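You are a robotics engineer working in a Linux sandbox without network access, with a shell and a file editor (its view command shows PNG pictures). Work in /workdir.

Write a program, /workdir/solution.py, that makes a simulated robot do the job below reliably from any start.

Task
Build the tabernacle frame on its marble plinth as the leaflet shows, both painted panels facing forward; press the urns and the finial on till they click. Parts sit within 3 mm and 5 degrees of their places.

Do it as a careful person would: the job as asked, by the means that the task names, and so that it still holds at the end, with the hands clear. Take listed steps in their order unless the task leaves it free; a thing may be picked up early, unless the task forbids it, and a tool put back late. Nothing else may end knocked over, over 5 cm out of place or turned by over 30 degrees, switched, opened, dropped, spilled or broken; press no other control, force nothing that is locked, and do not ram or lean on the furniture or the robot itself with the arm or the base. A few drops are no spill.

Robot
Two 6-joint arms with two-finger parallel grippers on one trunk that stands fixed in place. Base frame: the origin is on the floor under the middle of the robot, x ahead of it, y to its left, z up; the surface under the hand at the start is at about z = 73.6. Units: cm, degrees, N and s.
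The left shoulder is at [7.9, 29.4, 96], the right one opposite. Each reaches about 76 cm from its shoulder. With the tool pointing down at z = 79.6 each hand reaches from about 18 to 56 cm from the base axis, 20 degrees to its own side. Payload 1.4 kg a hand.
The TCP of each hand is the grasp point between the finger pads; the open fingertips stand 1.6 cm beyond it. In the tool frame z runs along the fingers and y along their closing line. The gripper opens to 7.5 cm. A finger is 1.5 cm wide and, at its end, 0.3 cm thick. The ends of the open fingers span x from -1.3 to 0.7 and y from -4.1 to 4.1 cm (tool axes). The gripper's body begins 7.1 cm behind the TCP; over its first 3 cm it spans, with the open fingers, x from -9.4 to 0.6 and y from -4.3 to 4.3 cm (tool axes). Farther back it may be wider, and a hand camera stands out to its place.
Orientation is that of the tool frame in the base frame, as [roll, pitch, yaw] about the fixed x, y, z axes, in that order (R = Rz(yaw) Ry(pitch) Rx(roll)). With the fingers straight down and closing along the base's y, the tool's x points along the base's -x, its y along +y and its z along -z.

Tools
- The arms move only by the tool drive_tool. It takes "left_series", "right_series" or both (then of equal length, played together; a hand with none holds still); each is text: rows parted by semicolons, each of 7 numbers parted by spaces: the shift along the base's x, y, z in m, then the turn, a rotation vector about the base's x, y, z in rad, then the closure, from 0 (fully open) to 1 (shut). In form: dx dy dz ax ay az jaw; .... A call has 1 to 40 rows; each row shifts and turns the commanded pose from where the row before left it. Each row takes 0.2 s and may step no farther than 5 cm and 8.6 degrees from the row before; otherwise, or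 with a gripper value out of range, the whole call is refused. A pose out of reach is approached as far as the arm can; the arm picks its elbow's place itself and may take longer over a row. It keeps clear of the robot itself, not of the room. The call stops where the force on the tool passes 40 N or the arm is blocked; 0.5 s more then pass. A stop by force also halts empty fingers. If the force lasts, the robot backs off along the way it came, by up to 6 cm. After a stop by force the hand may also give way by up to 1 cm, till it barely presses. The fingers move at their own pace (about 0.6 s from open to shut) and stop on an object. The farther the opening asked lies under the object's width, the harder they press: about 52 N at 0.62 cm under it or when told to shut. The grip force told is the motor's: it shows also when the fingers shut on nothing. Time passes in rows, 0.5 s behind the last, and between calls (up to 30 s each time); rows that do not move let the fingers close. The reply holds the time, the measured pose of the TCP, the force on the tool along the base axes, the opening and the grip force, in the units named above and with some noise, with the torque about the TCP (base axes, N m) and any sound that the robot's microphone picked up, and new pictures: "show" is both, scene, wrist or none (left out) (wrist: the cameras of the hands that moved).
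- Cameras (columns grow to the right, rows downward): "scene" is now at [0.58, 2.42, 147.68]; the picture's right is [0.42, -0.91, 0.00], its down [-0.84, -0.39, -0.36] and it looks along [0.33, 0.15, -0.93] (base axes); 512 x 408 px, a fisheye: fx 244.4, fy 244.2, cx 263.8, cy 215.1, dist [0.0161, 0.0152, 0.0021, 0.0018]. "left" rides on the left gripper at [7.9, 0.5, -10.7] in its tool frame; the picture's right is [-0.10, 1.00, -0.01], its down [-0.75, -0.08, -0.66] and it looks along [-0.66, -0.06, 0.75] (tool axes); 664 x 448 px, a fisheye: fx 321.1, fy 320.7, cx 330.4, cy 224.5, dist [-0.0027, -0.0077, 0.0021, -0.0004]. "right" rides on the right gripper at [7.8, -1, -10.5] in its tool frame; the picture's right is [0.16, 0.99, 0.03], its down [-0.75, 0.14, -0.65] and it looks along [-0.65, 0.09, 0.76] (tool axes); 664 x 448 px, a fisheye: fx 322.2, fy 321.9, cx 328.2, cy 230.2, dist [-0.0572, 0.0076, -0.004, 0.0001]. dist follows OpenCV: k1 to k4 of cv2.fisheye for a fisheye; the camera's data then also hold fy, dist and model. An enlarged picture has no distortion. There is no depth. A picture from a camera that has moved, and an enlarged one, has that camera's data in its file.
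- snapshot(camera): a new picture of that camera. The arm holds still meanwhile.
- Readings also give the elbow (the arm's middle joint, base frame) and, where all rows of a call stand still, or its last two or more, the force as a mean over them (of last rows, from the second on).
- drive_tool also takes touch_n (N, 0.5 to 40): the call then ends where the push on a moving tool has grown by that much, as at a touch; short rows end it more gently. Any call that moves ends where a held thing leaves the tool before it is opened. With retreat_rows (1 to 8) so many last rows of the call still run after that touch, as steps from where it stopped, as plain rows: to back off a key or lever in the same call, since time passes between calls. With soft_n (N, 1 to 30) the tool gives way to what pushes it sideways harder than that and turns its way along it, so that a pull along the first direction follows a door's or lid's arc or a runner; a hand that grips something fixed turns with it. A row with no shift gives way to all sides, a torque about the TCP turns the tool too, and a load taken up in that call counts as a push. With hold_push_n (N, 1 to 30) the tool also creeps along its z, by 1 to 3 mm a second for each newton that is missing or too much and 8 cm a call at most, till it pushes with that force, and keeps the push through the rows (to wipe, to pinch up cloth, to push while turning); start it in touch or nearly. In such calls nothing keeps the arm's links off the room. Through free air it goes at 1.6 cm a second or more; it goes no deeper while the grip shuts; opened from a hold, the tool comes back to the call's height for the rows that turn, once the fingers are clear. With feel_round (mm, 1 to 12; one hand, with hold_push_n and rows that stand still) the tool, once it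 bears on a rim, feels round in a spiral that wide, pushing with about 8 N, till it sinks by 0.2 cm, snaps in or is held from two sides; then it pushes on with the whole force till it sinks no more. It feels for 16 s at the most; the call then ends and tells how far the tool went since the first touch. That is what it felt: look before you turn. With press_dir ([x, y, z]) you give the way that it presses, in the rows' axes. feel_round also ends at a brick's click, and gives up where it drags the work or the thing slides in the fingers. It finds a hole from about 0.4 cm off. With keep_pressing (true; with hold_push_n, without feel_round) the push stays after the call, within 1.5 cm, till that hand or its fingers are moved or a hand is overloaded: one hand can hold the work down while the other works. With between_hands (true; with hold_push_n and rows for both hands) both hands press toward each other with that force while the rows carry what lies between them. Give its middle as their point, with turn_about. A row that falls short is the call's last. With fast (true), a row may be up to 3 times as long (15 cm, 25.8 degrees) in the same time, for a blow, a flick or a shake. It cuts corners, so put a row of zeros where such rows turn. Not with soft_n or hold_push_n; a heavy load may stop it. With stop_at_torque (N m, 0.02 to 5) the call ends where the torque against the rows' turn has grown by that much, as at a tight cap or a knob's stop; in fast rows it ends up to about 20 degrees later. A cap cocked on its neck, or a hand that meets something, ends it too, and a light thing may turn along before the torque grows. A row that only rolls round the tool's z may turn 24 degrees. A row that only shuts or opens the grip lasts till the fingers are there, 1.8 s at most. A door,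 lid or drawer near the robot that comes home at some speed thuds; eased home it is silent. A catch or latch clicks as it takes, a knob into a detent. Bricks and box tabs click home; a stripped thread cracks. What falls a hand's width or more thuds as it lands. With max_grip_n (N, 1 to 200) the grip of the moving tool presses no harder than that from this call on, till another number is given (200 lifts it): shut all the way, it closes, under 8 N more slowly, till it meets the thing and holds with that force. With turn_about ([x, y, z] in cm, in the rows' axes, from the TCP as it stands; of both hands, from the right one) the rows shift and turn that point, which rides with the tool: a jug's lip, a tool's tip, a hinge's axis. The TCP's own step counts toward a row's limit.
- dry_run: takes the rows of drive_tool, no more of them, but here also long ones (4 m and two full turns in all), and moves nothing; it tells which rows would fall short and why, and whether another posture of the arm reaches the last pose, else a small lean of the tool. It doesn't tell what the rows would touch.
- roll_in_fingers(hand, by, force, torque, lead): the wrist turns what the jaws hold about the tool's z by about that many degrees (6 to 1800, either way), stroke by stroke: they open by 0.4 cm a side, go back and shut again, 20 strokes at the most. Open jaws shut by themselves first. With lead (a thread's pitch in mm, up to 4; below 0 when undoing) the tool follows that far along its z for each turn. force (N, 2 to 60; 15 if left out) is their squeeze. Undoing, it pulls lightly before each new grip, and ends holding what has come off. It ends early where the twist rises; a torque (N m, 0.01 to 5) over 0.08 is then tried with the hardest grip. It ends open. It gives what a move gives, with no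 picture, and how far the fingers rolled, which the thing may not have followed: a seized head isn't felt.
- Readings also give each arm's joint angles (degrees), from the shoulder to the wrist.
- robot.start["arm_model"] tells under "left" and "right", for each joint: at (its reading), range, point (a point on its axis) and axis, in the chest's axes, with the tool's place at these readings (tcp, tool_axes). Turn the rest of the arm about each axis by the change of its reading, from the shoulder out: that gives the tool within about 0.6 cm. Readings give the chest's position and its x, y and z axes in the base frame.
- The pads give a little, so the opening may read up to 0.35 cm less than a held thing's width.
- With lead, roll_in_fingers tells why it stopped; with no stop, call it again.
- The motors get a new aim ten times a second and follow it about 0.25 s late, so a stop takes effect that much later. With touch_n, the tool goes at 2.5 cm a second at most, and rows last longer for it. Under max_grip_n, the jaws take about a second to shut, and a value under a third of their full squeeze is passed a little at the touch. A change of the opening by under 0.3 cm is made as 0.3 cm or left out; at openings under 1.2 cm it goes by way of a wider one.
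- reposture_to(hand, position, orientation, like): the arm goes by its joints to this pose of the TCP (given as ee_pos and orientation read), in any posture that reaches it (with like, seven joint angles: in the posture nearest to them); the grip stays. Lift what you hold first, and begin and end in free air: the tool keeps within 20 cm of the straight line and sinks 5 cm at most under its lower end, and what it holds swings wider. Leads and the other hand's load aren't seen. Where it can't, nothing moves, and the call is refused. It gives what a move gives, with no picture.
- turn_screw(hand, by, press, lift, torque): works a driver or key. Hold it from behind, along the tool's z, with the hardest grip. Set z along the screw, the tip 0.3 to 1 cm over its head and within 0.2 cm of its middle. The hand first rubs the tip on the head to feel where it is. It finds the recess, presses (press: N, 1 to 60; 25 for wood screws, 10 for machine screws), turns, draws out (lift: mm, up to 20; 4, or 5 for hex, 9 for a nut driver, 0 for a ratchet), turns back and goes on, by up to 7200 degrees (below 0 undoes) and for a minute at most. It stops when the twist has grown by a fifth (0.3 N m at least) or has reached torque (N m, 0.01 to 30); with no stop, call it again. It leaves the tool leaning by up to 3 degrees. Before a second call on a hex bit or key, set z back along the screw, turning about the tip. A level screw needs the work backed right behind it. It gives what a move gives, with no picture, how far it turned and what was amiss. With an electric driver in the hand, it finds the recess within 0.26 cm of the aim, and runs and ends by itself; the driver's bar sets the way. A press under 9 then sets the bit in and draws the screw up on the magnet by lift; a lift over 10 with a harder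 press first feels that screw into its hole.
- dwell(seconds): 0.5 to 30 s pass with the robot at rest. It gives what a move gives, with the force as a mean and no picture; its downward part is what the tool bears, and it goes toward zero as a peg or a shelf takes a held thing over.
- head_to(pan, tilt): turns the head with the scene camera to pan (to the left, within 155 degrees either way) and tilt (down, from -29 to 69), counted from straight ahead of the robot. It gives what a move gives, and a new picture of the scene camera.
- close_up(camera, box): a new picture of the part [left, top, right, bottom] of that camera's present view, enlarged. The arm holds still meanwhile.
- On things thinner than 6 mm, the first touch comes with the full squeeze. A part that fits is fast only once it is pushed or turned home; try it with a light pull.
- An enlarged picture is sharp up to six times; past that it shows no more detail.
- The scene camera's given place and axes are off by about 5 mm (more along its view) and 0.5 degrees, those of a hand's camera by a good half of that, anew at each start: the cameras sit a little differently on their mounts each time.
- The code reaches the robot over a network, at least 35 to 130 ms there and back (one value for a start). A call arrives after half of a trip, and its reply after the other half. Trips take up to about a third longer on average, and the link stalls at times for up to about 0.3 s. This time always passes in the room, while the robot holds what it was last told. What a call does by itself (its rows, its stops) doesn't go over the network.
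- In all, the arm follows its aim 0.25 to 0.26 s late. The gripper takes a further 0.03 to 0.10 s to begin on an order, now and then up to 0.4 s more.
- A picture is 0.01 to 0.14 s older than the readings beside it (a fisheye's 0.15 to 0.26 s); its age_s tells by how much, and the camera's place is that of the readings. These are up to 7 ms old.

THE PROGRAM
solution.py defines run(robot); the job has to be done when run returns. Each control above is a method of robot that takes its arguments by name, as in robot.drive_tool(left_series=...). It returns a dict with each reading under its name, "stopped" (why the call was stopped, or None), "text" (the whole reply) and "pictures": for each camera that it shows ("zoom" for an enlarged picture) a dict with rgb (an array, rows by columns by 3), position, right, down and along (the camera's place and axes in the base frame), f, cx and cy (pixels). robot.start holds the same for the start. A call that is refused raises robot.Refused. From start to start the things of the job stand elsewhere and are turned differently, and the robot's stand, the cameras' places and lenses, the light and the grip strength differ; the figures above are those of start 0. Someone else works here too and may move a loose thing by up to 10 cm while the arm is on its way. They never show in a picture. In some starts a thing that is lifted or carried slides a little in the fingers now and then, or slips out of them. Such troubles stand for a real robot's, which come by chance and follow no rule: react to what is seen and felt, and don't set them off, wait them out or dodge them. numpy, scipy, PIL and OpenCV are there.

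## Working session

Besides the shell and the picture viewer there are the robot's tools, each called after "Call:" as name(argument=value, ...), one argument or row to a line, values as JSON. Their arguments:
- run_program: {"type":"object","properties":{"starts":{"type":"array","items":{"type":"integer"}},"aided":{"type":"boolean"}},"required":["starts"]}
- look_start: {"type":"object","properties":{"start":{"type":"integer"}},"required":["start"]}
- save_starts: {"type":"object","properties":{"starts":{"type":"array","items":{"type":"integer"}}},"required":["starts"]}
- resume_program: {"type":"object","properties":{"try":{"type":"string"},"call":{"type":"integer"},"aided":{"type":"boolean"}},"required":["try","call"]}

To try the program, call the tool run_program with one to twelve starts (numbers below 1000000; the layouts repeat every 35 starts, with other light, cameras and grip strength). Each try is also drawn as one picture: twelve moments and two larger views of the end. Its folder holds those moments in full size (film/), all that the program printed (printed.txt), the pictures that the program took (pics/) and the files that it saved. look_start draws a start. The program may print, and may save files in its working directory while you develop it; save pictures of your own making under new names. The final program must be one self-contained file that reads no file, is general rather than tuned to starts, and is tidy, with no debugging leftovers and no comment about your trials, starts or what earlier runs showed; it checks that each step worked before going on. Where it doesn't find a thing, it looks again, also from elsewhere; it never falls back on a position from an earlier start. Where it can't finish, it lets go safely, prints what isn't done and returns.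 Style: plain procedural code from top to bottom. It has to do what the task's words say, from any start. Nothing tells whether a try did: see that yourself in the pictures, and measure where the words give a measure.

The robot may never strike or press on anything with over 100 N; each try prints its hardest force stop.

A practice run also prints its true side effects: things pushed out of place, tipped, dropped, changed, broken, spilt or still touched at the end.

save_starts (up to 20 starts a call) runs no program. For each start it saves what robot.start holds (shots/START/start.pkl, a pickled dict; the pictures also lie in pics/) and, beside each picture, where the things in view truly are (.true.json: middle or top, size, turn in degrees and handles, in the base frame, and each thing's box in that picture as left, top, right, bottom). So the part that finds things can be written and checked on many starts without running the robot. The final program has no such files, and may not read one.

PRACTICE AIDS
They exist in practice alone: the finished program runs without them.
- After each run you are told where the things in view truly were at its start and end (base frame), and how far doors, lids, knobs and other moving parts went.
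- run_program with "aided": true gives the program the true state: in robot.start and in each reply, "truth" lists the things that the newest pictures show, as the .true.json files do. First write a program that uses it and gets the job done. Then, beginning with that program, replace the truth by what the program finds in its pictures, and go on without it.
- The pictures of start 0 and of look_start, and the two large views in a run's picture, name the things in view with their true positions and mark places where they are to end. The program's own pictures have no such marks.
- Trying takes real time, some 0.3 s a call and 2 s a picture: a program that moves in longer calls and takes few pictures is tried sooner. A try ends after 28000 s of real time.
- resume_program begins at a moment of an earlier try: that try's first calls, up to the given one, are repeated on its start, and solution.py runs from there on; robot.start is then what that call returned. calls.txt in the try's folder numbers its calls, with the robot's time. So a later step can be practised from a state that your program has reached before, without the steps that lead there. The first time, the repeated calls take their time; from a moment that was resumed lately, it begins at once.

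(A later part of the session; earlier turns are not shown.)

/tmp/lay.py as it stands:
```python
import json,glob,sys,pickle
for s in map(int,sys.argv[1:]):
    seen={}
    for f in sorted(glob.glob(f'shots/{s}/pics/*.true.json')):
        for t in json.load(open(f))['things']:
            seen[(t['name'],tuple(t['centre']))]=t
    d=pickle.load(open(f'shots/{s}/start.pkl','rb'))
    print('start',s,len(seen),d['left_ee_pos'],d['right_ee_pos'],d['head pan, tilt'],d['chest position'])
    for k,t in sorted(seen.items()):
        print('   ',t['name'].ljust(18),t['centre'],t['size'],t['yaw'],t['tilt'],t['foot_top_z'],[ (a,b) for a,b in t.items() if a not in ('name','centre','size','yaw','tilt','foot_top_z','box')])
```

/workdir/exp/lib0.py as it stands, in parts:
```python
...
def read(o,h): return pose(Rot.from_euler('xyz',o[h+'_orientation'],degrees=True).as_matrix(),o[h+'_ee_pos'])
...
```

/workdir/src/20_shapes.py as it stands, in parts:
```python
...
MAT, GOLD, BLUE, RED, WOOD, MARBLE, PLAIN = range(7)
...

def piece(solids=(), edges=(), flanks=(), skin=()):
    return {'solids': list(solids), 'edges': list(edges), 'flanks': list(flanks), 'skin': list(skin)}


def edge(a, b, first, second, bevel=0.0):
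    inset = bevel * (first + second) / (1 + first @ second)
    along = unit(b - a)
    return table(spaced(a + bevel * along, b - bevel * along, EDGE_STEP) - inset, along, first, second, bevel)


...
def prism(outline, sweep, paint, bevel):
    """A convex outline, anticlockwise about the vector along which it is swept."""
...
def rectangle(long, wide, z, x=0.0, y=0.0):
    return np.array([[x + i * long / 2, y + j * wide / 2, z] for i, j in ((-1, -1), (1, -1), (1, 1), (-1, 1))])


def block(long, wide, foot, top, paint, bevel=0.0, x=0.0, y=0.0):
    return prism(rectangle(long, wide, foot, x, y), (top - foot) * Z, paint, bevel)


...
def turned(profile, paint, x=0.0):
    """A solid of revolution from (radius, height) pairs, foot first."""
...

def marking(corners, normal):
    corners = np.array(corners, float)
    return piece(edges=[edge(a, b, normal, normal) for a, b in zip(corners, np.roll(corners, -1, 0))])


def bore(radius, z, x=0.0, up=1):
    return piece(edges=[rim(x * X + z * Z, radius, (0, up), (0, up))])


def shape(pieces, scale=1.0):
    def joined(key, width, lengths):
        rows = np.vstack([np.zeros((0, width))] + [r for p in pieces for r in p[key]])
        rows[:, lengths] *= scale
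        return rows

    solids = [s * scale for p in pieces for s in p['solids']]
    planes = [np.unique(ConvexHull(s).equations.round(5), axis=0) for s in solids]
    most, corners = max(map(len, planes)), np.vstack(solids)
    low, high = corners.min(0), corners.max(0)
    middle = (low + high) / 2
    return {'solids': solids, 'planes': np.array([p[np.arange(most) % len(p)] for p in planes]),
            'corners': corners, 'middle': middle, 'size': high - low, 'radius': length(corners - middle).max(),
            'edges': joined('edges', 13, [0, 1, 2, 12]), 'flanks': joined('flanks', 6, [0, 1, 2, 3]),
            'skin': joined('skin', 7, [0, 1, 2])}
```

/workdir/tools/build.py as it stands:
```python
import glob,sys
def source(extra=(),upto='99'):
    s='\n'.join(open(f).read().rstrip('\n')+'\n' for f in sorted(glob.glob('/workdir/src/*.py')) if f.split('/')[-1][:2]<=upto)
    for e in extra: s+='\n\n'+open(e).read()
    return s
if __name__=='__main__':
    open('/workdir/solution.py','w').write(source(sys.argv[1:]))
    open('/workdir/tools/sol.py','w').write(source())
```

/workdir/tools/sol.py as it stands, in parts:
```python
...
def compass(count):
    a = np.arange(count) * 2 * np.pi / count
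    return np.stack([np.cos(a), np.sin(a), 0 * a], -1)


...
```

```bash
cd /workdir && cat tools/dims.py tools/ba.py exp/survey0.py; cat /tmp/g.py
```

```text
from sol import *
D0=dict(span=7.7,pr=.39,pt=.24,pc=.3,hole=.46,
 pl=21.9,pw=7.5,ph=2.1,pb=.04,tw=1.2,th=3.2,tb=.1,sl=11.1,sw=1.0,
 dw=3.8,dh=3.05,dp=5.0,db=.08,dia=1.05,diz=1.52,
 b1=1.58,bz1=.72,b2=1.25,bz2=.92,b3=1.4,bz3=1.3,b4=1.15,bz4=1.65,bp=2.5,
 c1=1.04,c2=.92,ch=9.4,cp=11.6,
 k1=1.1,kz1=.25,k2=.95,kz2=.4,k3=1.3,kz3=.85,kw=3.0,kh=1.6,gb=.08,
 al=10.8,aw=.8,ah=3.5,wb=.05,
 il=20.5,iw=5.2,ih=1.2,isl=10.9,isw=1.25,
 ll=10.6,lw=1.0,lh=13.0,
 fl=18.9,fw=3.8,fh=2.2,fp=4.1,
 ol=21.3,ow=5.6,oh=1.1,ot=.7,ox=3.2,op=1.8,
 ml=12.7,mw=2.4,me=.7,mt=1.05,mh=3.7,mp=4.5,mx=4.4,mz=.7,my=.5,mu=2.9,
 u1=1.0,uz1=.8,u2=.75,uz2=1.15,u3=1.18,uz3=2.0,u4=1.05,uz4=2.55,u5=.45,uz5=2.9,u6=.25,uz6=3.5,uh=.43,
 n1=.92,nz1=1.0,n2=1.0,nz2=1.4,n3=.75,nz3=2.1,n4=.15,nz4=2.9)
D0.update({'span': 7.49,'span2':8.2, 'pc': 0.25, 'hole': 0.43, 'pl': 21.925, 'pw': 7.477, 'ph': 1.903, 'pb': 0.053, 'tw': 1.23, 'th': 3.174, 'tb': 0.12, 'sl': 10.904, 'sw': 0.853, 'dw': 3.75, 'dh': 2.92, 'dp': 4.96, 'db': 0.1, 'dia': 1.143, 'diz': 1.448, 'b1': 1.521, 'bz1': 0.748, 'b2': 1.25, 'bz2': 0.909, 'b3': 1.412, 'bz3': 1.205, 'b4': 1.2, 'bz4': 1.55, 'bp': 2.462, 'c1': 1.05, 'c2': 0.907, 'ch': 9.1, 'cp': 11.62, 'kz3': 0.801, 'kw': 2.96, 'kh': 1.56, 'al': 10.75, 'ah': 3.5, 'il': 20.54, 'ih': 1.15, 'isl': 10.813, 'isw': 1.176, 'll': 10.55, 'fl': 18.92, 'fh': 2.1, 'fp': 4.08, 'oh': 0.95, 'ot': 0.75, 'ox': 3.4, 'mh': 3.55, 'mx': 4.702, 'mz': 0.636, 'my': 0.3, 'mu': 2.937})
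def make(kind,D):
    globals().update(D)
    def peg(a,b,x=0): return turned([(pr,a),(pr,b-pc),(pt,b)],PLAIN,x)
    E=(-1,1)
    if kind=='plinth': return [block(pl,pw,0,ph,MARBLE,pb),marking(rectangle(sl,sw,ph),Z)]+[block(tw,tw,ph,th,PLAIN,tb,e*span) for e in E]
    if kind=='pedestal': return [block(dw,dw,0,dh,BLUE,db),peg(dh,dp)]+[marking([n*(dw/2+.01)+diz*Z+dia*v for v in (Z,np.cross(Z,n),-Z,-np.cross(Z,n))],n) for n in compass(4)]
    if kind=='base': return [turned([(b1,0),(b1,bz1),(b2,bz2),(b3,bz3),(b4,bz4)],GOLD),peg(bz4,bp)]
    if kind=='column': return [turned([(c1,0),(c2,ch)],RED),peg(ch,cp)]
    if kind=='capital': return [turned([(k1,0),(k1,kz1),(k2,kz2),(k3,kz3)],GOLD),block(kw,kw,kz3,kh,GOLD,gb),bore(hole,kh)]
    if kind=='apron': return [block(al,aw,0,ah,WOOD,wb)]
    if kind=='landscape': return [block(ll,lw,0,lh,WOOD,wb)]
    if kind=='sill': return [block(il,iw,0,ih,GOLD,gb),marking(rectangle(isl,isw,ih),Z)]+[bore(hole,ih,e*span) for e in E]
    if kind=='frieze': return [block(fl,fw,0,fh,BLUE,db)]+[peg(fh,fp,e*span2) for e in E]
    if kind=='cornice': return [block(ol,ow,0,oh,GOLD,gb)]+[bore(hole,oh,e*span2) for e in E]+[block(ot,ot,oh,op,PLAIN,tb,e*ox) for e in E]
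    if kind=='pediment':
        o=[(ml/2,0),(ml/2,me),(mt,mh),(-mt,mh),(-ml/2,me),(-ml/2,0)]
        return [prism([(x,mw/2,z) for x,z in o],-mw*Y,GOLD,gb),peg(mh,mp)]+[marking([(x,e*(mw/2+.01),z) for x,z in [(mx,mz),(my,mu),(-my,mu),(-mx,mz)]],e*Y) for e in E]
    if kind=='urn': return [turned([(u1,0),(u1,uz1),(u2,uz2),(u3,uz3),(u4,uz4),(u5,uz5),(u6,uz6)],GOLD),bore(uh,0,up=-1)]
    if kind=='finial': return [turned([(n1,0),(n1,nz1),(n2,nz2),(n3,nz3),(n4,nz4)],RED),bore(uh,0,up=-1)]
KIND={'marble plinth':'plinth','blue pedestal':'pedestal','column base':'base','red column':'column','column capital':'capital','blue apron panel':'apron','gilt sill':'sill','landscape panel':'landscape','blue frieze':'frieze','gilt cornice':'cornice','gilt pediment':'pediment','gilt urn':'urn','red finial':'finial'}
import sys,pickle,os; sys.path.insert(0,'/workdir/tools')
import build; open('/workdir/tools/sol.py','w').write(build.source())
from sol import *
from dims import D0,make,KIND
import lay
def finger(sg):
    S=[(1.75,-.6,.6,.35),(0,-1.7,.85,1.1),(-2,-3.2,1.,2.),(-3.6,-4.8,1.1,3.1),(-5,-9,1.1,3.1),(-7,-9,1.1,3.1)]
    R=[np.array([[x,sg*y,z] for x in (a,b) for y in (0,t)]) for z,a,b,t in S]
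    return shape([piece([np.vstack(p) for p in zip(R,R[1:])])])
FING={sg:finger(sg) for sg in (-1,1)}
BODY=shape([block(10,10,-9,-6,PLAIN,x=-4.4)])
def rd(o,h): return pose(Rotation.from_euler('xyz',o[h+'_orientation'],degrees=True).as_matrix(),o[h+'_ee_pos'])
def grip(cam):
    if 'mount' not in cam: return []
    T=cam['pose']@inverse(cam['mount'])
    return [dict(shape=FING[s],pose=T@shift(s*3.75*Y),halo=.5) for s in FING]+[dict(shape=BODY,pose=T,halo=.5)]
def draw(view,things,occ,sc=1):
    im=cv2.resize(view['rgb'].astype(np.uint8)[...,::-1],None,fx=sc,fy=sc,interpolation=cv2.INTER_CUBIC)
    for t in things:
        p,_,w,_=seen_contour(view,t,occ)
        for u,k in zip(project(view,p),w): cv2.circle(im,tuple(np.round(((u+.5)*sc-.5)*8).astype(int)),6,(0,255,0) if k>.5 else (255,0,255),-1,cv2.LINE_AA,3)
    return im
def coarse(view,things,occ,R=60):
    pts,tan,w=[np.concatenate(c) for c in zip(*[seen_contour(view,t,occ)[:3] for t in things])]
    cam=view['camera'];T0=cam['pose'];F=edge_field(view,2.5);best=(-1,)
    g=np.stack(np.meshgrid(*[np.arange(-R,R+1,2.)]*2),-1).reshape(-1,2)
    k=max(1,len(pts)//500);pts,tan,w=pts[::k],tan[::k],w[::k]
    for a in np.arange(-6,6.1,1.5):
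        cam['pose']=T0@turn(a*Z);u,n=pixel_normals(view,pts,tan)
        s=np.einsum('gnk,nk->g',sample(F,u[None]+g[:,None]),doubled(n)*w[:,None])/w.sum()
        if s.max()>best[0]: best=(s.max(),a,g[s.argmax()])
    d=np.degrees(best[2]/view['focal'])
    cam['pose']=T0@turn(best[1]*Z)@turn([d[1],-d[0],0]); return best
def adjust(views,things,D,sig,keys,fixed=False):
    cams=[]
    for v in views:
        if not any(c is v['camera'] for c in cams): cams.append(v['camera'])
    ix={id(c):6*i for i,c in enumerate(cams+things)};n0=6*len(ix);N=n0+len(keys)+2
    H=np.zeros((N,N));b=np.zeros(N)
    var={}
    for kind in set(t['kind'] for t in things):
        s0=shape(make(kind,D));var[kind]=[]
        for j,k in enumerate(keys):
            p=make(kind,{**D,k:D[k]+1e-5})
            e=np.vstack([r for q in p for r in q['edges']]);f=np.vstack([np.zeros((0,6))]+[r for q in p for r in q['flanks']])
            if e.shape==s0['edges'].shape and f.shape==s0['flanks'].shape and (abs(e-s0['edges']).max()>0 or (len(f) and abs(f-s0['flanks']).max()>0)): var[kind].append((j,dict(edges=e,flanks=f)))
        for t in things:
            if t['kind']==kind: t['shape']=s0
    res=[]
    for v in views:
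        cam=v['camera'];occ=things+grip(cam);eye=cam['pose'][:3,3];vr=[]
        for t in things:
            p,tan,w,idx=seen_contour(v,t,occ)
            if len(p)<5: continue
            u,n=pixel_normals(v,p,tan)
            g=np.stack([dot(project(v,p+.01*a)-u,n)/.01 for a in np.eye(3)],1)
            s=np.maximum(sig*length(g),.7)
            off,st=edge_candidates(v,u,n,int(3*np.median(s))+1)
            like=st/(st+.08)*np.exp(-.5*(off/s[:,None])**2);k=like.argmax(1);r=off[np.arange(len(k)),k];L=like.max(1)
            W=w*L/(like.sum(1)+.15)/(.5**2+(.02*length(g))**2)
            cols=[np.arange(6)+ix[id(cam)],np.arange(6)+ix[id(t)],[N-2,N-1]]
            J=[-g,-np.cross(p-eye,g),g,np.cross(p-t['pose'][:3,3],g),n]
            for j,sh in var[t['kind']]:
                q,_,_,i2=contour(dict(t,shape=sh),eye)
                m=np.clip(np.searchsorted(i2,idx),0,len(i2)-1)
                J.append((dot(q[m]-p,g)/1e-5*(i2[m]==idx))[:,None]);cols.append([n0+j])
            J=np.hstack(J);c=np.concatenate(cols)
            H[np.ix_(c,c)]+=J.T@(J*W[:,None]);b[c]+=J.T@(W*r)
            vr.append(np.c_[L>.2,abs(r)/length(g)][w>.5])
        v['res']=np.vstack(vr) if vr else np.zeros((1,2)); res.append(v['res'])
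    for c in cams: H[ix[id(c)]+np.arange(6),ix[id(c)]+np.arange(6)]+=[10,10,10,3000,3000,3000]
    for t in things:
        i=ix[id(t)]+np.arange(6);lying=t['kind'] in('urn','finial')
        sd=np.array([.03,.03,.0005,1e-5,1e-5,.01]) if not lying else np.array([1,1,.003,.1,.1,.5])
        if fixed and not lying: sd=sd*.01
        e=np.r_[t['pose0'][:3,3]-t['pose'][:3,3],np.radians(turn_between(t['pose'],t['pose0']))]
        H[i,i]+=1/sd**2;b[i]+=e/sd**2
    for j,k in enumerate(keys): H[n0+j,n0+j]+=1/.05**2;b[n0+j]+=(D0[k]-D[k])/.05**2*.2
    H[N-1,N-1]+=1;H[N-2,N-2]+=1
    pp=np.linalg.solve(H,b)[-2:]
    H[N-1,N-1]+=1e12;H[N-2,N-2]+=1e12
    d=np.linalg.solve(H,b)
    for c in cams+things:
        e=d[ix[id(c)]:][:6];c['pose']=shift(e[:3])@turn(np.degrees(e[3:]),c['pose'][:3,3])@c['pose']
    for j,k in enumerate(keys): D[k]+=d[n0+j]
    res=np.vstack(res);print('sig',sig,'inl %.2f'%res[:,0].mean(),'med err %.4f'%np.median(res[res[:,0]>0,1]),'pp',pp.round(2),flush=True)
if __name__=='__main__':
    D=dict(D0);things=[]
    for t in lay.things(0)+[dict(name='gilt urn',centre=[40.4,-19.9,75.7],yaw=0,tilt=86),dict(name='red finial',centre=[44.1,-26.24,75.56],yaw=0,tilt=86)]:
        k=KIND[t['name']];s=shape(make(k,D))
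        if t['tilt']:
            hd={34.7:-24,40.4:128,44.1:-80.5}[t['centre'][0]]
            T=shift(t['centre'])@turn(hd*Z)@turn(86*Y)@shift(-s['middle'])
        else: T=shift(t['centre'][:2]+[74.53])@turn(t['yaw']*Z)
        things.append(dict(kind=k,shape=s,pose=T,pose0=T))
    log=pickle.load(open('/workdir/runs/009_start0/log.pkl','rb'))
    views=[];wide=[];sc=None
    for h,o,ims in log:
        if h=='scene' and sc: cam=sc
        else: cam=dict(pose=camera_pose(ims[0]),given=camera_pose(ims[0]),hand=h,o=o)
        if o: cam['mount']=inverse(rd(o,h))@cam['pose']
        vs=[make_view(p,cam) for p in ims]
        for v in vs: v['rgb']=v['rgb'].astype(np.uint8)
        if cam is not sc: print(h,coarse(vs[0],things,things+grip(cam),40)); del vs[0]['field']
        if h=='scene': sc=cam
        views+=vs;wide+=vs[:2]
    for sig in (.5,.5,.5,.4,.4,.3,.3,.2,.2,.15,.1): adjust(wide,things,D,sig,[],True)
    for sig in (.25,.2,.2,.15,.15,.1,.08,.06,.04,.04,.03,.03): adjust(views,things,D,sig,list(D))
    print({k:round(float(v),3) for k,v in D.items()})
    print([round(v['res'][:,0].mean(),2).item() for v in views])
    for v in views: del v['tones']
    pickle.dump((D,things,views),open('/workdir/v/ba.pkl','wb'))
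import pickle
def rows_for(arm,poses,jaw):
    out=[];last=arm['command']
    for T in poses:
        out.append(' '.join('%.6f'%v for v in [*(T[:3,3]-last[:3,3])/100,*np.radians(turn_between(last,T)),jaw]));last=T
    arm['command']=last
    return '; '.join(out)
def run(robot):
    s=robot.start
    arms=[make_arm(s,n) for n in ('left','right')]
    k={}
    for a in arms:
        Q=np.linspace(a['joints'],[10,-35,75,50,90,0],21)[1:]
        k[a['name']+'_series']=rows_for(a,link_poses(a,Q)[-1],0)
    o=robot.drive_tool(**k)
    ex=[l for l in o['text'].split('\n') if not l.startswith(('t:','left_','right_','chest','head','left joints allow','right joints allow'))]
    if ex: print(ex)
    o=robot.head_to(pan=5,tilt=62);p=o['pictures']['scene']
    v=make_view(p,dict(pose=camera_pose(p)))
    tiles=[]
    for x,ys in ((30,(58,29,4,-20,-45)),(66,(56,23,-8,-40))):
        for y in ys:
            u=project(v,np.array([x,y,75.]))
            tiles.append(robot.close_up(camera='scene',box=[int(u[0]-55),int(u[1]-55),int(u[0]+55),int(u[1]+55)])['pictures']['zoom'])
    pickle.dump((o,tiles),open('survey.pkl','wb'))
import sys; sys.path.insert(0,'/workdir/tools')
from ba import *
def mosaic(tiles,f=950):
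    corners=np.array([[(np.array([k,k])*t['rgb'].shape[0]-[t['cx'],t['cy']])/t['f']*f for k in (0,1)] for t in tiles])
    low=corners[:,0].min(0);size=(corners[:,1].max(0)-low).astype(int)
    total=np.zeros((size[1],size[0],3),np.float32);share=np.zeros((size[1],size[0]),np.float32)
    for t in tiles:
        k=f/t['f'];n=t['rgb'].shape[0]
        M=np.array([[k,0,k*(.5-t['cx'])-low[0]-.5],[0,k,k*(.5-t['cy'])-low[1]-.5]])
        r=np.minimum(np.arange(n),np.arange(n)[::-1]).astype(np.float32)
        w=cv2.warpAffine(np.outer(r,r),M,size);im=cv2.warpAffine(t['rgb'].astype(np.float32),M,size)
        both=(w>500)&(share>500)
        if both.sum()>100: print(int(t['f']),np.median(im[both]/(total[both]/share[both,None]+1e-3),0).round(2),end=';')
        total+=im*w[...,None];share+=w
    print(size)
    return dict(tiles[0],rgb=total/np.maximum(share,1e-3)[...,None],f=f,cx=-low[0],cy=-low[1])
t=[]
for s in [1,12,20,21,23,27,28,34]:
    o,tiles=pickle.load(open(f'/workdir/runs/010_start{s}/survey.pkl','rb'))
    m=mosaic(tiles)
    im=cv2.resize(m['rgb'].astype(np.uint8)[...,::-1],(800,480),interpolation=cv2.INTER_AREA);cv2.putText(im,str(s),(3,15),0,.5,(0,255,0));t.append(im)
cv2.imwrite('/workdir/v/a.png',np.vstack([np.hstack(t[k:k+2]) for k in range(0,6,2)]))
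```

```bash
cd /workdir && cat tools/lay.py tools/errfit.py exp/lib0.py; ls runs; ls runs/010_start1; python -c "
import pickle
o,t=pickle.load(open('runs/010_start1/survey.pkl','rb'))
print(o['truth'][:3]); print(o['text'][:1500])
"
```

```text
import json,glob,sys,pickle,numpy as np,cv2
def things(s):
    seen={}
    for f in sorted(glob.glob(f'/workdir/shots/{s}/pics/*.true.json')):
        for t in json.load(open(f))['things']:
            seen[(t['name'],tuple(t['centre']))]=t
    return list(seen.values())
if __name__=='__main__':
    tiles=[]
    col={'marble plinth':(40,90,40),'blue pedestal':(200,60,30),'column base':(0,170,220),'red column':(30,30,200),'column capital':(0,220,255),'blue apron panel':(200,120,0),'gilt sill':(0,200,200),'landscape panel':(40,80,140),'blue frieze':(255,0,0),'gilt cornice':(0,160,160),'gilt pediment':(0,120,200),'gilt urn':(200,0,200)}
    for s in range(35):
        im=np.full((240,360,3),235,np.uint8)
        P=lambda x,y:(int(200-3*y),int(250-3*x))
        for g in range(20,81,20): cv2.line(im,P(g,-60),P(g,70),(200,200,200))
        for g in range(-40,61,20): cv2.line(im,P(0,g),P(90,g),(200,200,200) if g else (150,150,150))
        for t in things(s):
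            a=np.radians(t['yaw']);R=np.array([[np.cos(a),-np.sin(a)],[np.sin(a),np.cos(a)]])
            c=np.array([[1,1],[1,-1],[-1,-1],[-1,1]])*np.array(t['size'][:2])/2@R.T+t['centre'][:2]
            cv2.fillPoly(im,[np.array([P(*p) for p in c])],col.get(t['name'],(0,0,0)))
        cv2.putText(im,str(s),(3,15),0,.5,(0,0,0))
        cv2.rectangle(im,(0,0),(359,239),(0,0,0))
        tiles.append(im)
    cv2.imwrite('/workdir/v/lay.png',np.vstack([np.hstack(tiles[i*5:i*5+5]) for i in range(7)]))
    for s in range(40):
        T=things(s)
        p=[t for t in T if t['name']=='marble plinth'][0]
        print(s,p['centre'],p['size'],p['yaw'],p['foot_top_z'],[(t['name'][-6:],t['tilt']) for t in T if t['tilt'] or 'urn' in t['name'] or 'fin' in t['name']],[(t['name'],t['foot_top_z'][0]) for t in T if abs(t['foot_top_z'][0]-p['foot_top_z'][0])>.25])
import sys; sys.path.insert(0,'/workdir/tools')
from sol import *
import pickle
from scipy.optimize import least_squares
np.set_printoptions(precision=2,suppress=True,linewidth=200)
def chain(h,q):
    sg=-1 if h=='left' else 1
    F=[shift([6,-30*sg,96])@turn(sg*q[0]*Z)]
    F.append(F[-1]@shift(2*X)@turn(q[1]*Y))
    F.append(F[-1]@shift(26.4*Z)@turn((q[2]-13.75)*Y))
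    F.append(F[-1]@shift(25.22*Z)@turn((q[3]+13.75)*Y))
    F.append(F[-1]@shift(7.4*Z)@turn(sg*(q[4]-90)*X))
    F.append(F[-1]@turn(sg*q[5]*Z))
    F.append(F[-1]@shift([4.38,0,16.64]))
    return F,[sg*Z,Y,Y,Y,sg*X,sg*Z]
def grav(h,q):
    F,ax=chain(h,q)
    M=[(1,1.47,[0,0,13]),(2,.98,[0,0,12.5]),(3,.47,[0,0,6]),(4,.37,[0,0,1]),(5,.7,[0,0,8])]
    return np.array([sum(np.cross(moved(F[k],c)-F[j][:3,3],-Z*m*.0981)@(F[j][:3,:3]@ax[j]) for k,m,c in M if k>=j) for j in range(6)])
if __name__=='__main__':
  data=pickle.load(open(sys.argv[1],'rb'))
  for h in data:
    for use in (0,1):
        def res(p):
            r=[]
            for q,R,T in data[h]:
                P=R@inverse(chain(h,q)[0][-1])@chain(h,q+p[:6]+use*p[12:]*grav(h,q))[0][-1]@shift(p[6:9])@turn(p[9:12])
                r.append(np.r_[T[:3,3]-P[:3,3],turn_between(P,T)])
            return np.array(r)
        f=least_squares(lambda p:np.r_[(res(p)*[10,10,10,5,5,5]).ravel(),p/np.r_[[3]*6,[.3]*6,[1]*6]],np.zeros(18))
        print(h,use,f.x,'rms',res(f.x).std(0),'max',abs(res(f.x)).max(0))
    print(res(f.x))
import numpy as np, time, os, pickle
from scipy.spatial.transform import Rotation as Rot
UP=np.array([0,0,1.])
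def pose(R,p):
    T=np.eye(4);T[:3,:3]=R;T[:3,3]=p;return T
def rot(ax,deg): return Rot.from_rotvec(np.array(ax,float)*np.radians(deg)).as_matrix()
def read(o,h): return pose(Rot.from_euler('xyz',o[h+'_orientation'],degrees=True).as_matrix(),o[h+'_ee_pos'])
def ik(h,T):
    base=np.array([6,30 if h=='left' else -30,96.])
    x,z,p=T[...,:3,0],T[...,:3,2],T[...,:3,3]
    W=p-16.64*z-4.38*x-base
    a=np.arctan2(W[...,1],W[...,0])
    e=np.stack([np.cos(a),np.sin(a),0*a],-1);n=np.stack([-np.sin(a),np.cos(a),0*a],-1)
    b=np.arcsin(np.clip((z*n).sum(-1),-1,1))
    phi=np.pi-np.arctan2((z*e).sum(-1),-z[...,2])
    r=np.hypot(W[...,0],W[...,1])-2-7.4*np.sin(phi); hh=W[...,2]-7.4*np.cos(phi)
    c=(r*r+hh*hh-26.4**2-25.22**2)/(2*26.4*25.22)
    el=np.arccos(np.clip(c,-1,1))
    q2=np.arctan2(r,hh)-np.arctan2(25.22*np.sin(el),26.4+25.22*np.cos(el))
    q4=el+np.radians(13.75)
    q5=phi-q2-q4
    x0=e*np.cos(phi)[...,None]-UP*np.sin(phi)[...,None]
    roll=np.arctan2((np.cross(x0,x)*z).sum(-1),(x0*x).sum(-1))
    sg=-1 if h=='left' else 1
    return np.degrees(np.stack([sg*a,q2,q4,q5,np.pi/2-sg*b,sg*roll],-1)),c
def proj(cam,P):
    d=np.asarray(P,float)-cam['position']
    x,y,z=d@cam['right'],d@cam['down'],d@cam['along']
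    if 'dist' not in cam: return np.stack([cam['cx']+cam['f']*x/z,cam['cy']+cam['f']*y/z],-1)
    r=np.hypot(x,y); th=np.arctan2(r,z); k=cam['dist']
    td=th*(1+k[0]*th**2+k[1]*th**4+k[2]*th**6+k[3]*th**8)
    return np.stack([cam['cx']+cam['f']*td*x/r,cam['cy']+cam['fy']*td*y/r],-1)
DOWN=np.diag([-1.,1,-1])
def toolR(az,tilt,roll=0): return rot([0,0,1],az)@rot([0,1,0],-tilt)@DOWN@rot([0,0,1],roll)
ST={'jaw':{'left':0,'right':0}}
def move(robot,h,T,step=3,jaw=None,pad=0,**k):
    if jaw is not None: ST['jaw'][h]=jaw
    C=read(ST['o'],h)
    d=T[:3,3]-C[:3,3]; w=Rot.from_matrix(T[:3,:3]@C[:3,:3].T).as_rotvec()
    n=int(max(np.linalg.norm(d)/step,np.degrees(np.linalg.norm(w))/7))+1
    rows=[list(d/100/n)+list(w/n)+[ST['jaw'][h]]]*n+[[0]*6+[ST['jaw'][h]]]*pad
    o=robot.drive_tool(**{h+'_series':'; '.join(' '.join('%.6f'%v for v in r) for r in rows)},**k)
    ST['o']=o
    ex=[l for l in o['text'].split('\n') if not l.startswith(('t:','left_','right_','chest','head','left joints allow','right joints allow'))]
    if ex or o['stopped']: print('   !',o['stopped'],ex)
    return o
def mount(s,h):
    c=s['pictures'][h]
    return np.linalg.inv(read(s,h))@pose(np.stack([c['right'],c['down'],c['along']],1),c['position'])
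def camnow(s,h):
    T=read(ST['o'],h)@mount(s,h); c=dict(s['pictures'][h]); c.update(position=T[:3,3],right=T[:3,0],down=T[:3,1],along=T[:3,2]); return c
def zoom(robot,h,P,half):
    u=proj(camnow(robot.start,h),P)
    b=[max(0,int(u[0]-half)),max(0,int(u[1]-half)),min(664,int(u[0]+half)),min(448,int(u[1]+half))]
    return robot.close_up(camera=h,box=b)['pictures']['zoom']
LIM=np.array([[-148,173],[-88,118],[2,175],[-88,88],[2,178],[-118,118]])
def ok(h,T):
    q,c=ik(h,T); return c<.99 and (q>LIM[:,0]+2).all() and (q<LIM[:,1]-2).all()
def lookpose(P,az,ang,dist):
    R=toolR(az,ang-20); v=toolR(az,ang)[:,2]
    return pose(R,np.array(P)-dist*v+R@[-8,0,10.7])
002_start1
004_start0
005_start0
006_start0
007_start0
008_start0
009_start0
010_start1
010_start12
010_start20
010_start21
010_start23
010_start27
010_start28
010_start34
calls.txt
film
film.png
pics
printed.txt
solution.py
survey.pkl
[{'name': 'marble plinth', 'centre': [38.3, 19.8, 76.8], 'size': [21.5, 7.3, 3.1], 'yaw': -75.0, 'tilt': 0, 'foot_top_z': [75.2, 78.3]}, {'name': 'blue pedestal', 'centre': [23.5, 10.6, 77.6], 'size': [3.7, 3.7, 4.9], 'yaw': 59.0, 'tilt': 0, 'foot_top_z': [75.2, 80.1]}, {'name': 'column base', 'centre': [62.6, -2.7, 76.4], 'size': [3.1, 3.0, 2.4], 'yaw': 4.0, 'tilt': 0, 'foot_top_z': [75.2, 77.6]}]
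t: 6.0
left_ee_pos: [27.81, 26.14, 135.38]
left_orientation: [-150.1, 89.4, -160.3]
left_wrist_force: [-0.1, 1.1, -1.0]
left_ft_torque: [-0.02, 0.05, -0.01]
left_grip_width: 7.5
left_grip_force: 0.1
left_joint angles: [9.3, -35.3, 0.0, 76.1, 49.8, 89.0, 0.3]
left_elbow: [-7.1, 32.09, 117.5]
right_ee_pos: [27.57, -26.18, 135.66]
right_orientation: [129.2, 89.5, 139.1]
right_wrist_force: [-0.5, 0.8, 0.9]
right_ft_torque: [0.01, 0.04, -0.05]
right_grip_width: 7.5
right_grip_force: 0.2
right_joint angles: [10.0, -35.3, 0.0, 75.2, 50.3, 90.1, 0.4]
right_elbow: [-7.0, -32.3, 117.58]
chest position: [-0.01, 0.02, 96.0]
chest axes: [[1.0, 0.0, 0.0], [0.0, 1.0, 0.0], [0.0, 0.0, 1.0]]
head pan, tilt: [5.0, 62.1]
```

View /workdir/v/a.png

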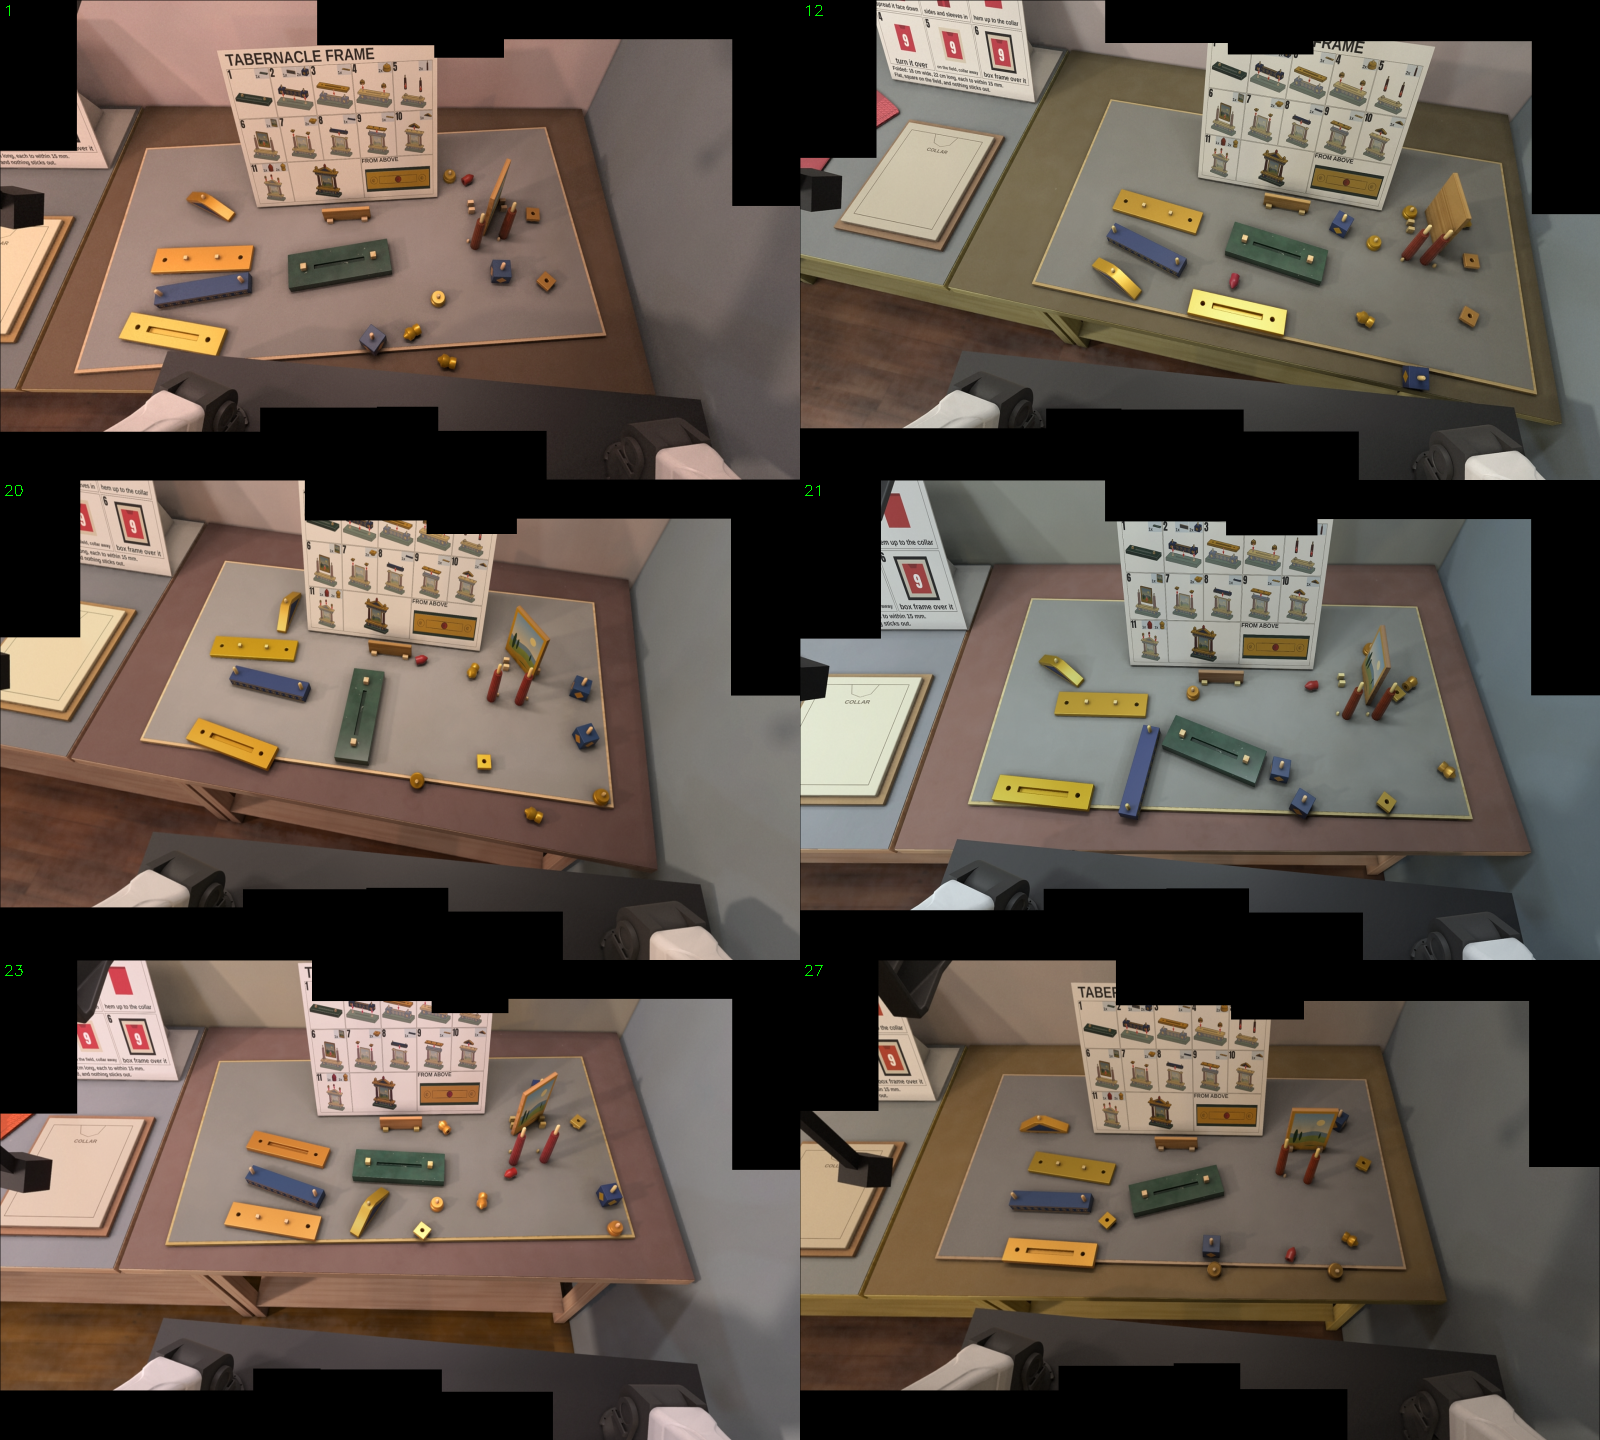

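View /workdir/start0/pics/000_right.png

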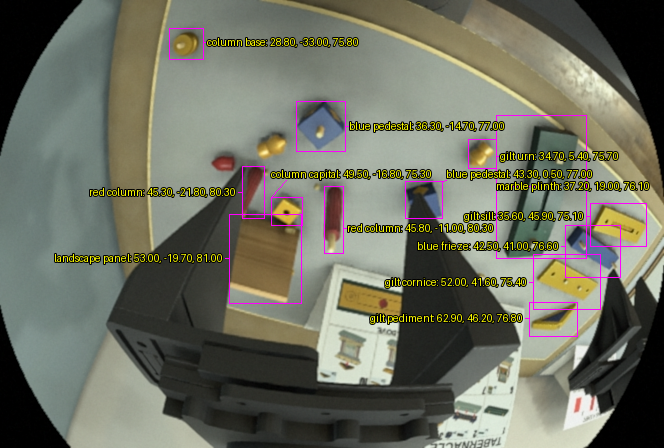

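```bash
cd /workdir && cat > src/25_kit.py <<'EOF'

# ---------------------------------------------------------------- the kit
# Nominal sizes. Each part's origin is the middle of its foot, x runs along the frame, -y is the front.

ENDS = (-1, 1)
SPAN, URN_SPAN, TENON_SPAN, HOLE = 7.5, 8.3, 3.4, 0.44


def peg(foot, top, x=0.0):
    return turned([(0.4, foot), (0.4, top - 0.265), (0.245, top)], PLAIN, x)


def kit_pieces():
    gable = [(6.4, 0), (6.4, 0.7), (1.05, 3.6), (-1.05, 3.6), (-6.4, 0.7), (-6.4, 0)]
    field = [(4.72, 0.63), (0.3, 2.95), (-0.3, 2.95), (-4.72, 0.63)]
    return {
        'plinth': [block(22, 7.5, 0, 2, MARBLE, 0.05), marking(rectangle(10.94, 0.87, 2), Z)]
        + [block(1.25, 1.25, 2, 3.2, PLAIN, 0.12, end * SPAN) for end in ENDS],
        'landscape': [block(10.6, 1, 0, 13.1, WOOD, 0.05)],
        'sill': [block(20.6, 5.2, 0, 1.2, GOLD, 0.1), marking(rectangle(10.84, 1.19, 1.2), Z)]
        + [bore(HOLE, 1.2, end * SPAN) for end in ENDS] + [bore(HOLE, 0, end * SPAN, -1) for end in ENDS],
        'cornice': [block(21.4, 5.6, 0, 1, GOLD, 0.1)]
        + [block(0.8, 0.8, 1, 1.8, PLAIN, 0.12, end * TENON_SPAN) for end in ENDS]
        + [bore(HOLE, 1, end * URN_SPAN) for end in ENDS] + [bore(HOLE, 0, end * URN_SPAN, -1) for end in ENDS],
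        'frieze': [block(19, 3.8, 0, 2.2, BLUE, 0.1)] + [peg(2.2, 4.1, end * URN_SPAN) for end in ENDS]
        + [bore(HOLE, 0, end * SPAN, -1) for end in ENDS],
        'pediment': [prism([(x, 1.2, z) for x, z in gable], -2.4 * Y, GOLD, 0.08), peg(3.6, 4.5)]
        + [marking([(x, end * 1.21, z) for x, z in field], end * Y, BLUE) for end in ENDS],
        'apron': [block(10.8, 0.8, 0, 3.55, WOOD, 0.05)],
        'column': [turned([(1.06, 0), (0.92, 9.2)], RED), peg(9.2, 11.7), bore(HOLE, 0, up=-1)],
        'pedestal': [block(3.8, 3.8, 0, 3, BLUE, 0.1), peg(3, 5)]
        + [marking([1.91 * n + 1.5 * Z + 1.15 * v for v in (Z, np.cross(Z, n), -Z, np.cross(n, Z))], n, GOLD)
           for n in compass(4)],
        'capital': [turned([(1.03, 0), (1.03, 0.82)], GOLD), block(3, 3, 0.82, 1.6, GOLD, 0.08),
                    bore(HOLE, 1.6), bore(HOLE, 0, up=-1)],
        'base': [turned([(1.52, 0), (1.52, 0.77), (1.3, 0.91), (1.42, 1.23), (1.28, 1.6)], GOLD), peg(1.6, 2.5),
                 bore(HOLE, 0, up=-1)],
        'urn': [turned([(1.04, 0), (1.04, 0.91), (0.85, 1.2), (1.19, 1.9), (1.19, 2.58), (0.69, 2.89), (0.27, 3.5)],
                       GOLD), bore(0.4, 0, up=-1)],
        'finial': [turned([(0.91, 0), (0.91, 0.97), (1, 1.4), (0.86, 2.09), (0.19, 2.97)], RED), bore(0.4, 0, up=-1)],
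    }
EOF
python - <<'EOF'
import re
s=open('/workdir/src/20_shapes.py').read()
s=s.replace('''def piece(solids=(), edges=(), flanks=(), skin=()):
    return {'solids': list(solids), 'edges': list(edges), 'flanks': list(flanks), 'skin': list(skin)}
''','''def piece(solids=(), edges=(), skin=(), patches=()):
    return {'solids': list(solids), 'edges': list(edges), 'flanks': [], 'skin': list(skin), 'patches': list(patches)}
''')
s=s.replace('''def marking(corners, normal):
    corners = np.array(corners, float)
    return piece(edges=[edge(a, b, normal, normal) for a, b in zip(corners, np.roll(corners, -1, 0))])
''','''def marking(corners, normal, paint=PLAIN):
    """A convex patch on a face."""
    corners = np.array(corners, float)
    bounds = ConvexHull(np.vstack([corners - 0.05 * normal, corners + 0.05 * normal])).equations
    return piece(edges=[edge(a, b, normal, normal) for a, b in zip(corners, np.roll(corners, -1, 0))],
                 patches=[(bounds, paint)])
''')
s=s.replace('''    middle = (low + high) / 2
    return {'solids': solids, 'planes': np.array([p[np.arange(most) % len(p)] for p in planes]),
''','''    middle, skin = (low + high) / 2, joined('skin', 7, [0, 1, 2])
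    for bounds, paint in (patch for p in pieces for patch in p['patches']):
        skin[(skin[:, :3] / scale @ bounds[:, :3].T + bounds[:, 3]).max(1) < 0, 6] = paint
    return {'planes': np.array([p[np.arange(most) % len(p)] for p in planes]),
            'boxes': np.array([[s.min(0), s.max(0)] for s in solids]),
''')
s=s.replace("""            'edges': joined('edges', 13, [0, 1, 2, 12]), 'flanks': joined('flanks', 6, [0, 1, 2, 3]),
            'skin': joined('skin', 7, [0, 1, 2])}""","""            'edges': joined('edges', 13, [0, 1, 2, 12]), 'flanks': joined('flanks', 6, [0, 1, 2, 3]), 'skin': skin}""")
open('/workdir/src/20_shapes.py','w').write(s)
EOF
ls runs/009_start0/pics | head -80; ls runs/009_start0/film; cat tools/mont.py; cat tools/bav.py
```

```text
000_left.json
000_left.png
000_right.json
000_right.png
000_scene.json
000_scene.png
003_scene.json
003_scene.png
004_zoom.json
004_zoom.png
005_zoom.json
005_zoom.png
006_zoom.json
006_zoom.png
007_zoom.json
007_zoom.png
008_zoom.json
008_zoom.png
009_zoom.json
009_zoom.png
010_zoom.json
010_zoom.png
012_left.json
012_left.png
013_zoom.json
013_zoom.png
014_zoom.json
014_zoom.png
015_zoom.json
015_zoom.png
017_left.json
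017_left.png
018_zoom.json
018_zoom.png
019_zoom.json
019_zoom.png
021_zoom.json
021_zoom.png
023_left.json
023_left.png
024_zoom.json
024_zoom.png
025_zoom.json
025_zoom.png
026_zoom.json
026_zoom.png
028_left.json
028_left.png
030_zoom.json
030_zoom.png
031_zoom.json
031_zoom.png
032_zoom.json
032_zoom.png
034_left.json
034_left.png
035_zoom.json
035_zoom.png
036_zoom.json
036_zoom.png
037_zoom.json
037_zoom.png
040_left.json
040_left.png
041_zoom.json
041_zoom.png
042_zoom.json
042_zoom.png
043_zoom.json
043_zoom.png
045_left.json
045_left.png
046_zoom.json
046_zoom.png
047_zoom.json
047_zoom.png
048_zoom.json
048_zoom.png
051_left.json
051_left.png
00_0s.png
01_6s.png
02_11s.png
03_23s.png
04_29s.png
05_35s.png
06_41s.png
07_46s.png
08_52s.png
09_63s.png
10_70s.png
11_70s.png
import sys
from PIL import Image
# usage: mont.py out cols scale files...
out,cols,sc=sys.argv[1],int(sys.argv[2]),float(sys.argv[3])
import os
ims=[Image.open(f).convert("RGB").rotate(180 if os.environ.get("R") else 0) for f in sys.argv[4:]]
ims=[i.resize((int(i.width*sc),int(i.height*sc)),Image.LANCZOS) for i in ims]
w=max(i.width for i in ims);h=max(i.height for i in ims)
rows=(len(ims)+cols-1)//cols
M=Image.new('RGB',(w*cols,h*rows))
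for k,i in enumerate(ims): M.paste(i,(k%cols*w,k//cols*h))
M.save(out)
from ba import *
D,things,views=pickle.load(open('/workdir/v/ba.pkl','rb'))
t=[]
for i in map(int,sys.argv[1:]):
    v=views[i];im=cv2.resize(draw(v,things,things+grip(v['camera'])),(520,520),interpolation=cv2.INTER_AREA)
    if v['camera']['hand']!='scene': im=im[::-1,::-1].copy()
    cv2.putText(im,str(i),(3,15),0,.5,(0,255,0));t.append(im)
cv2.imwrite('/workdir/v/a.png',np.vstack([np.hstack(t[k:k+3]) for k in range(0,len(t),3)]))
```

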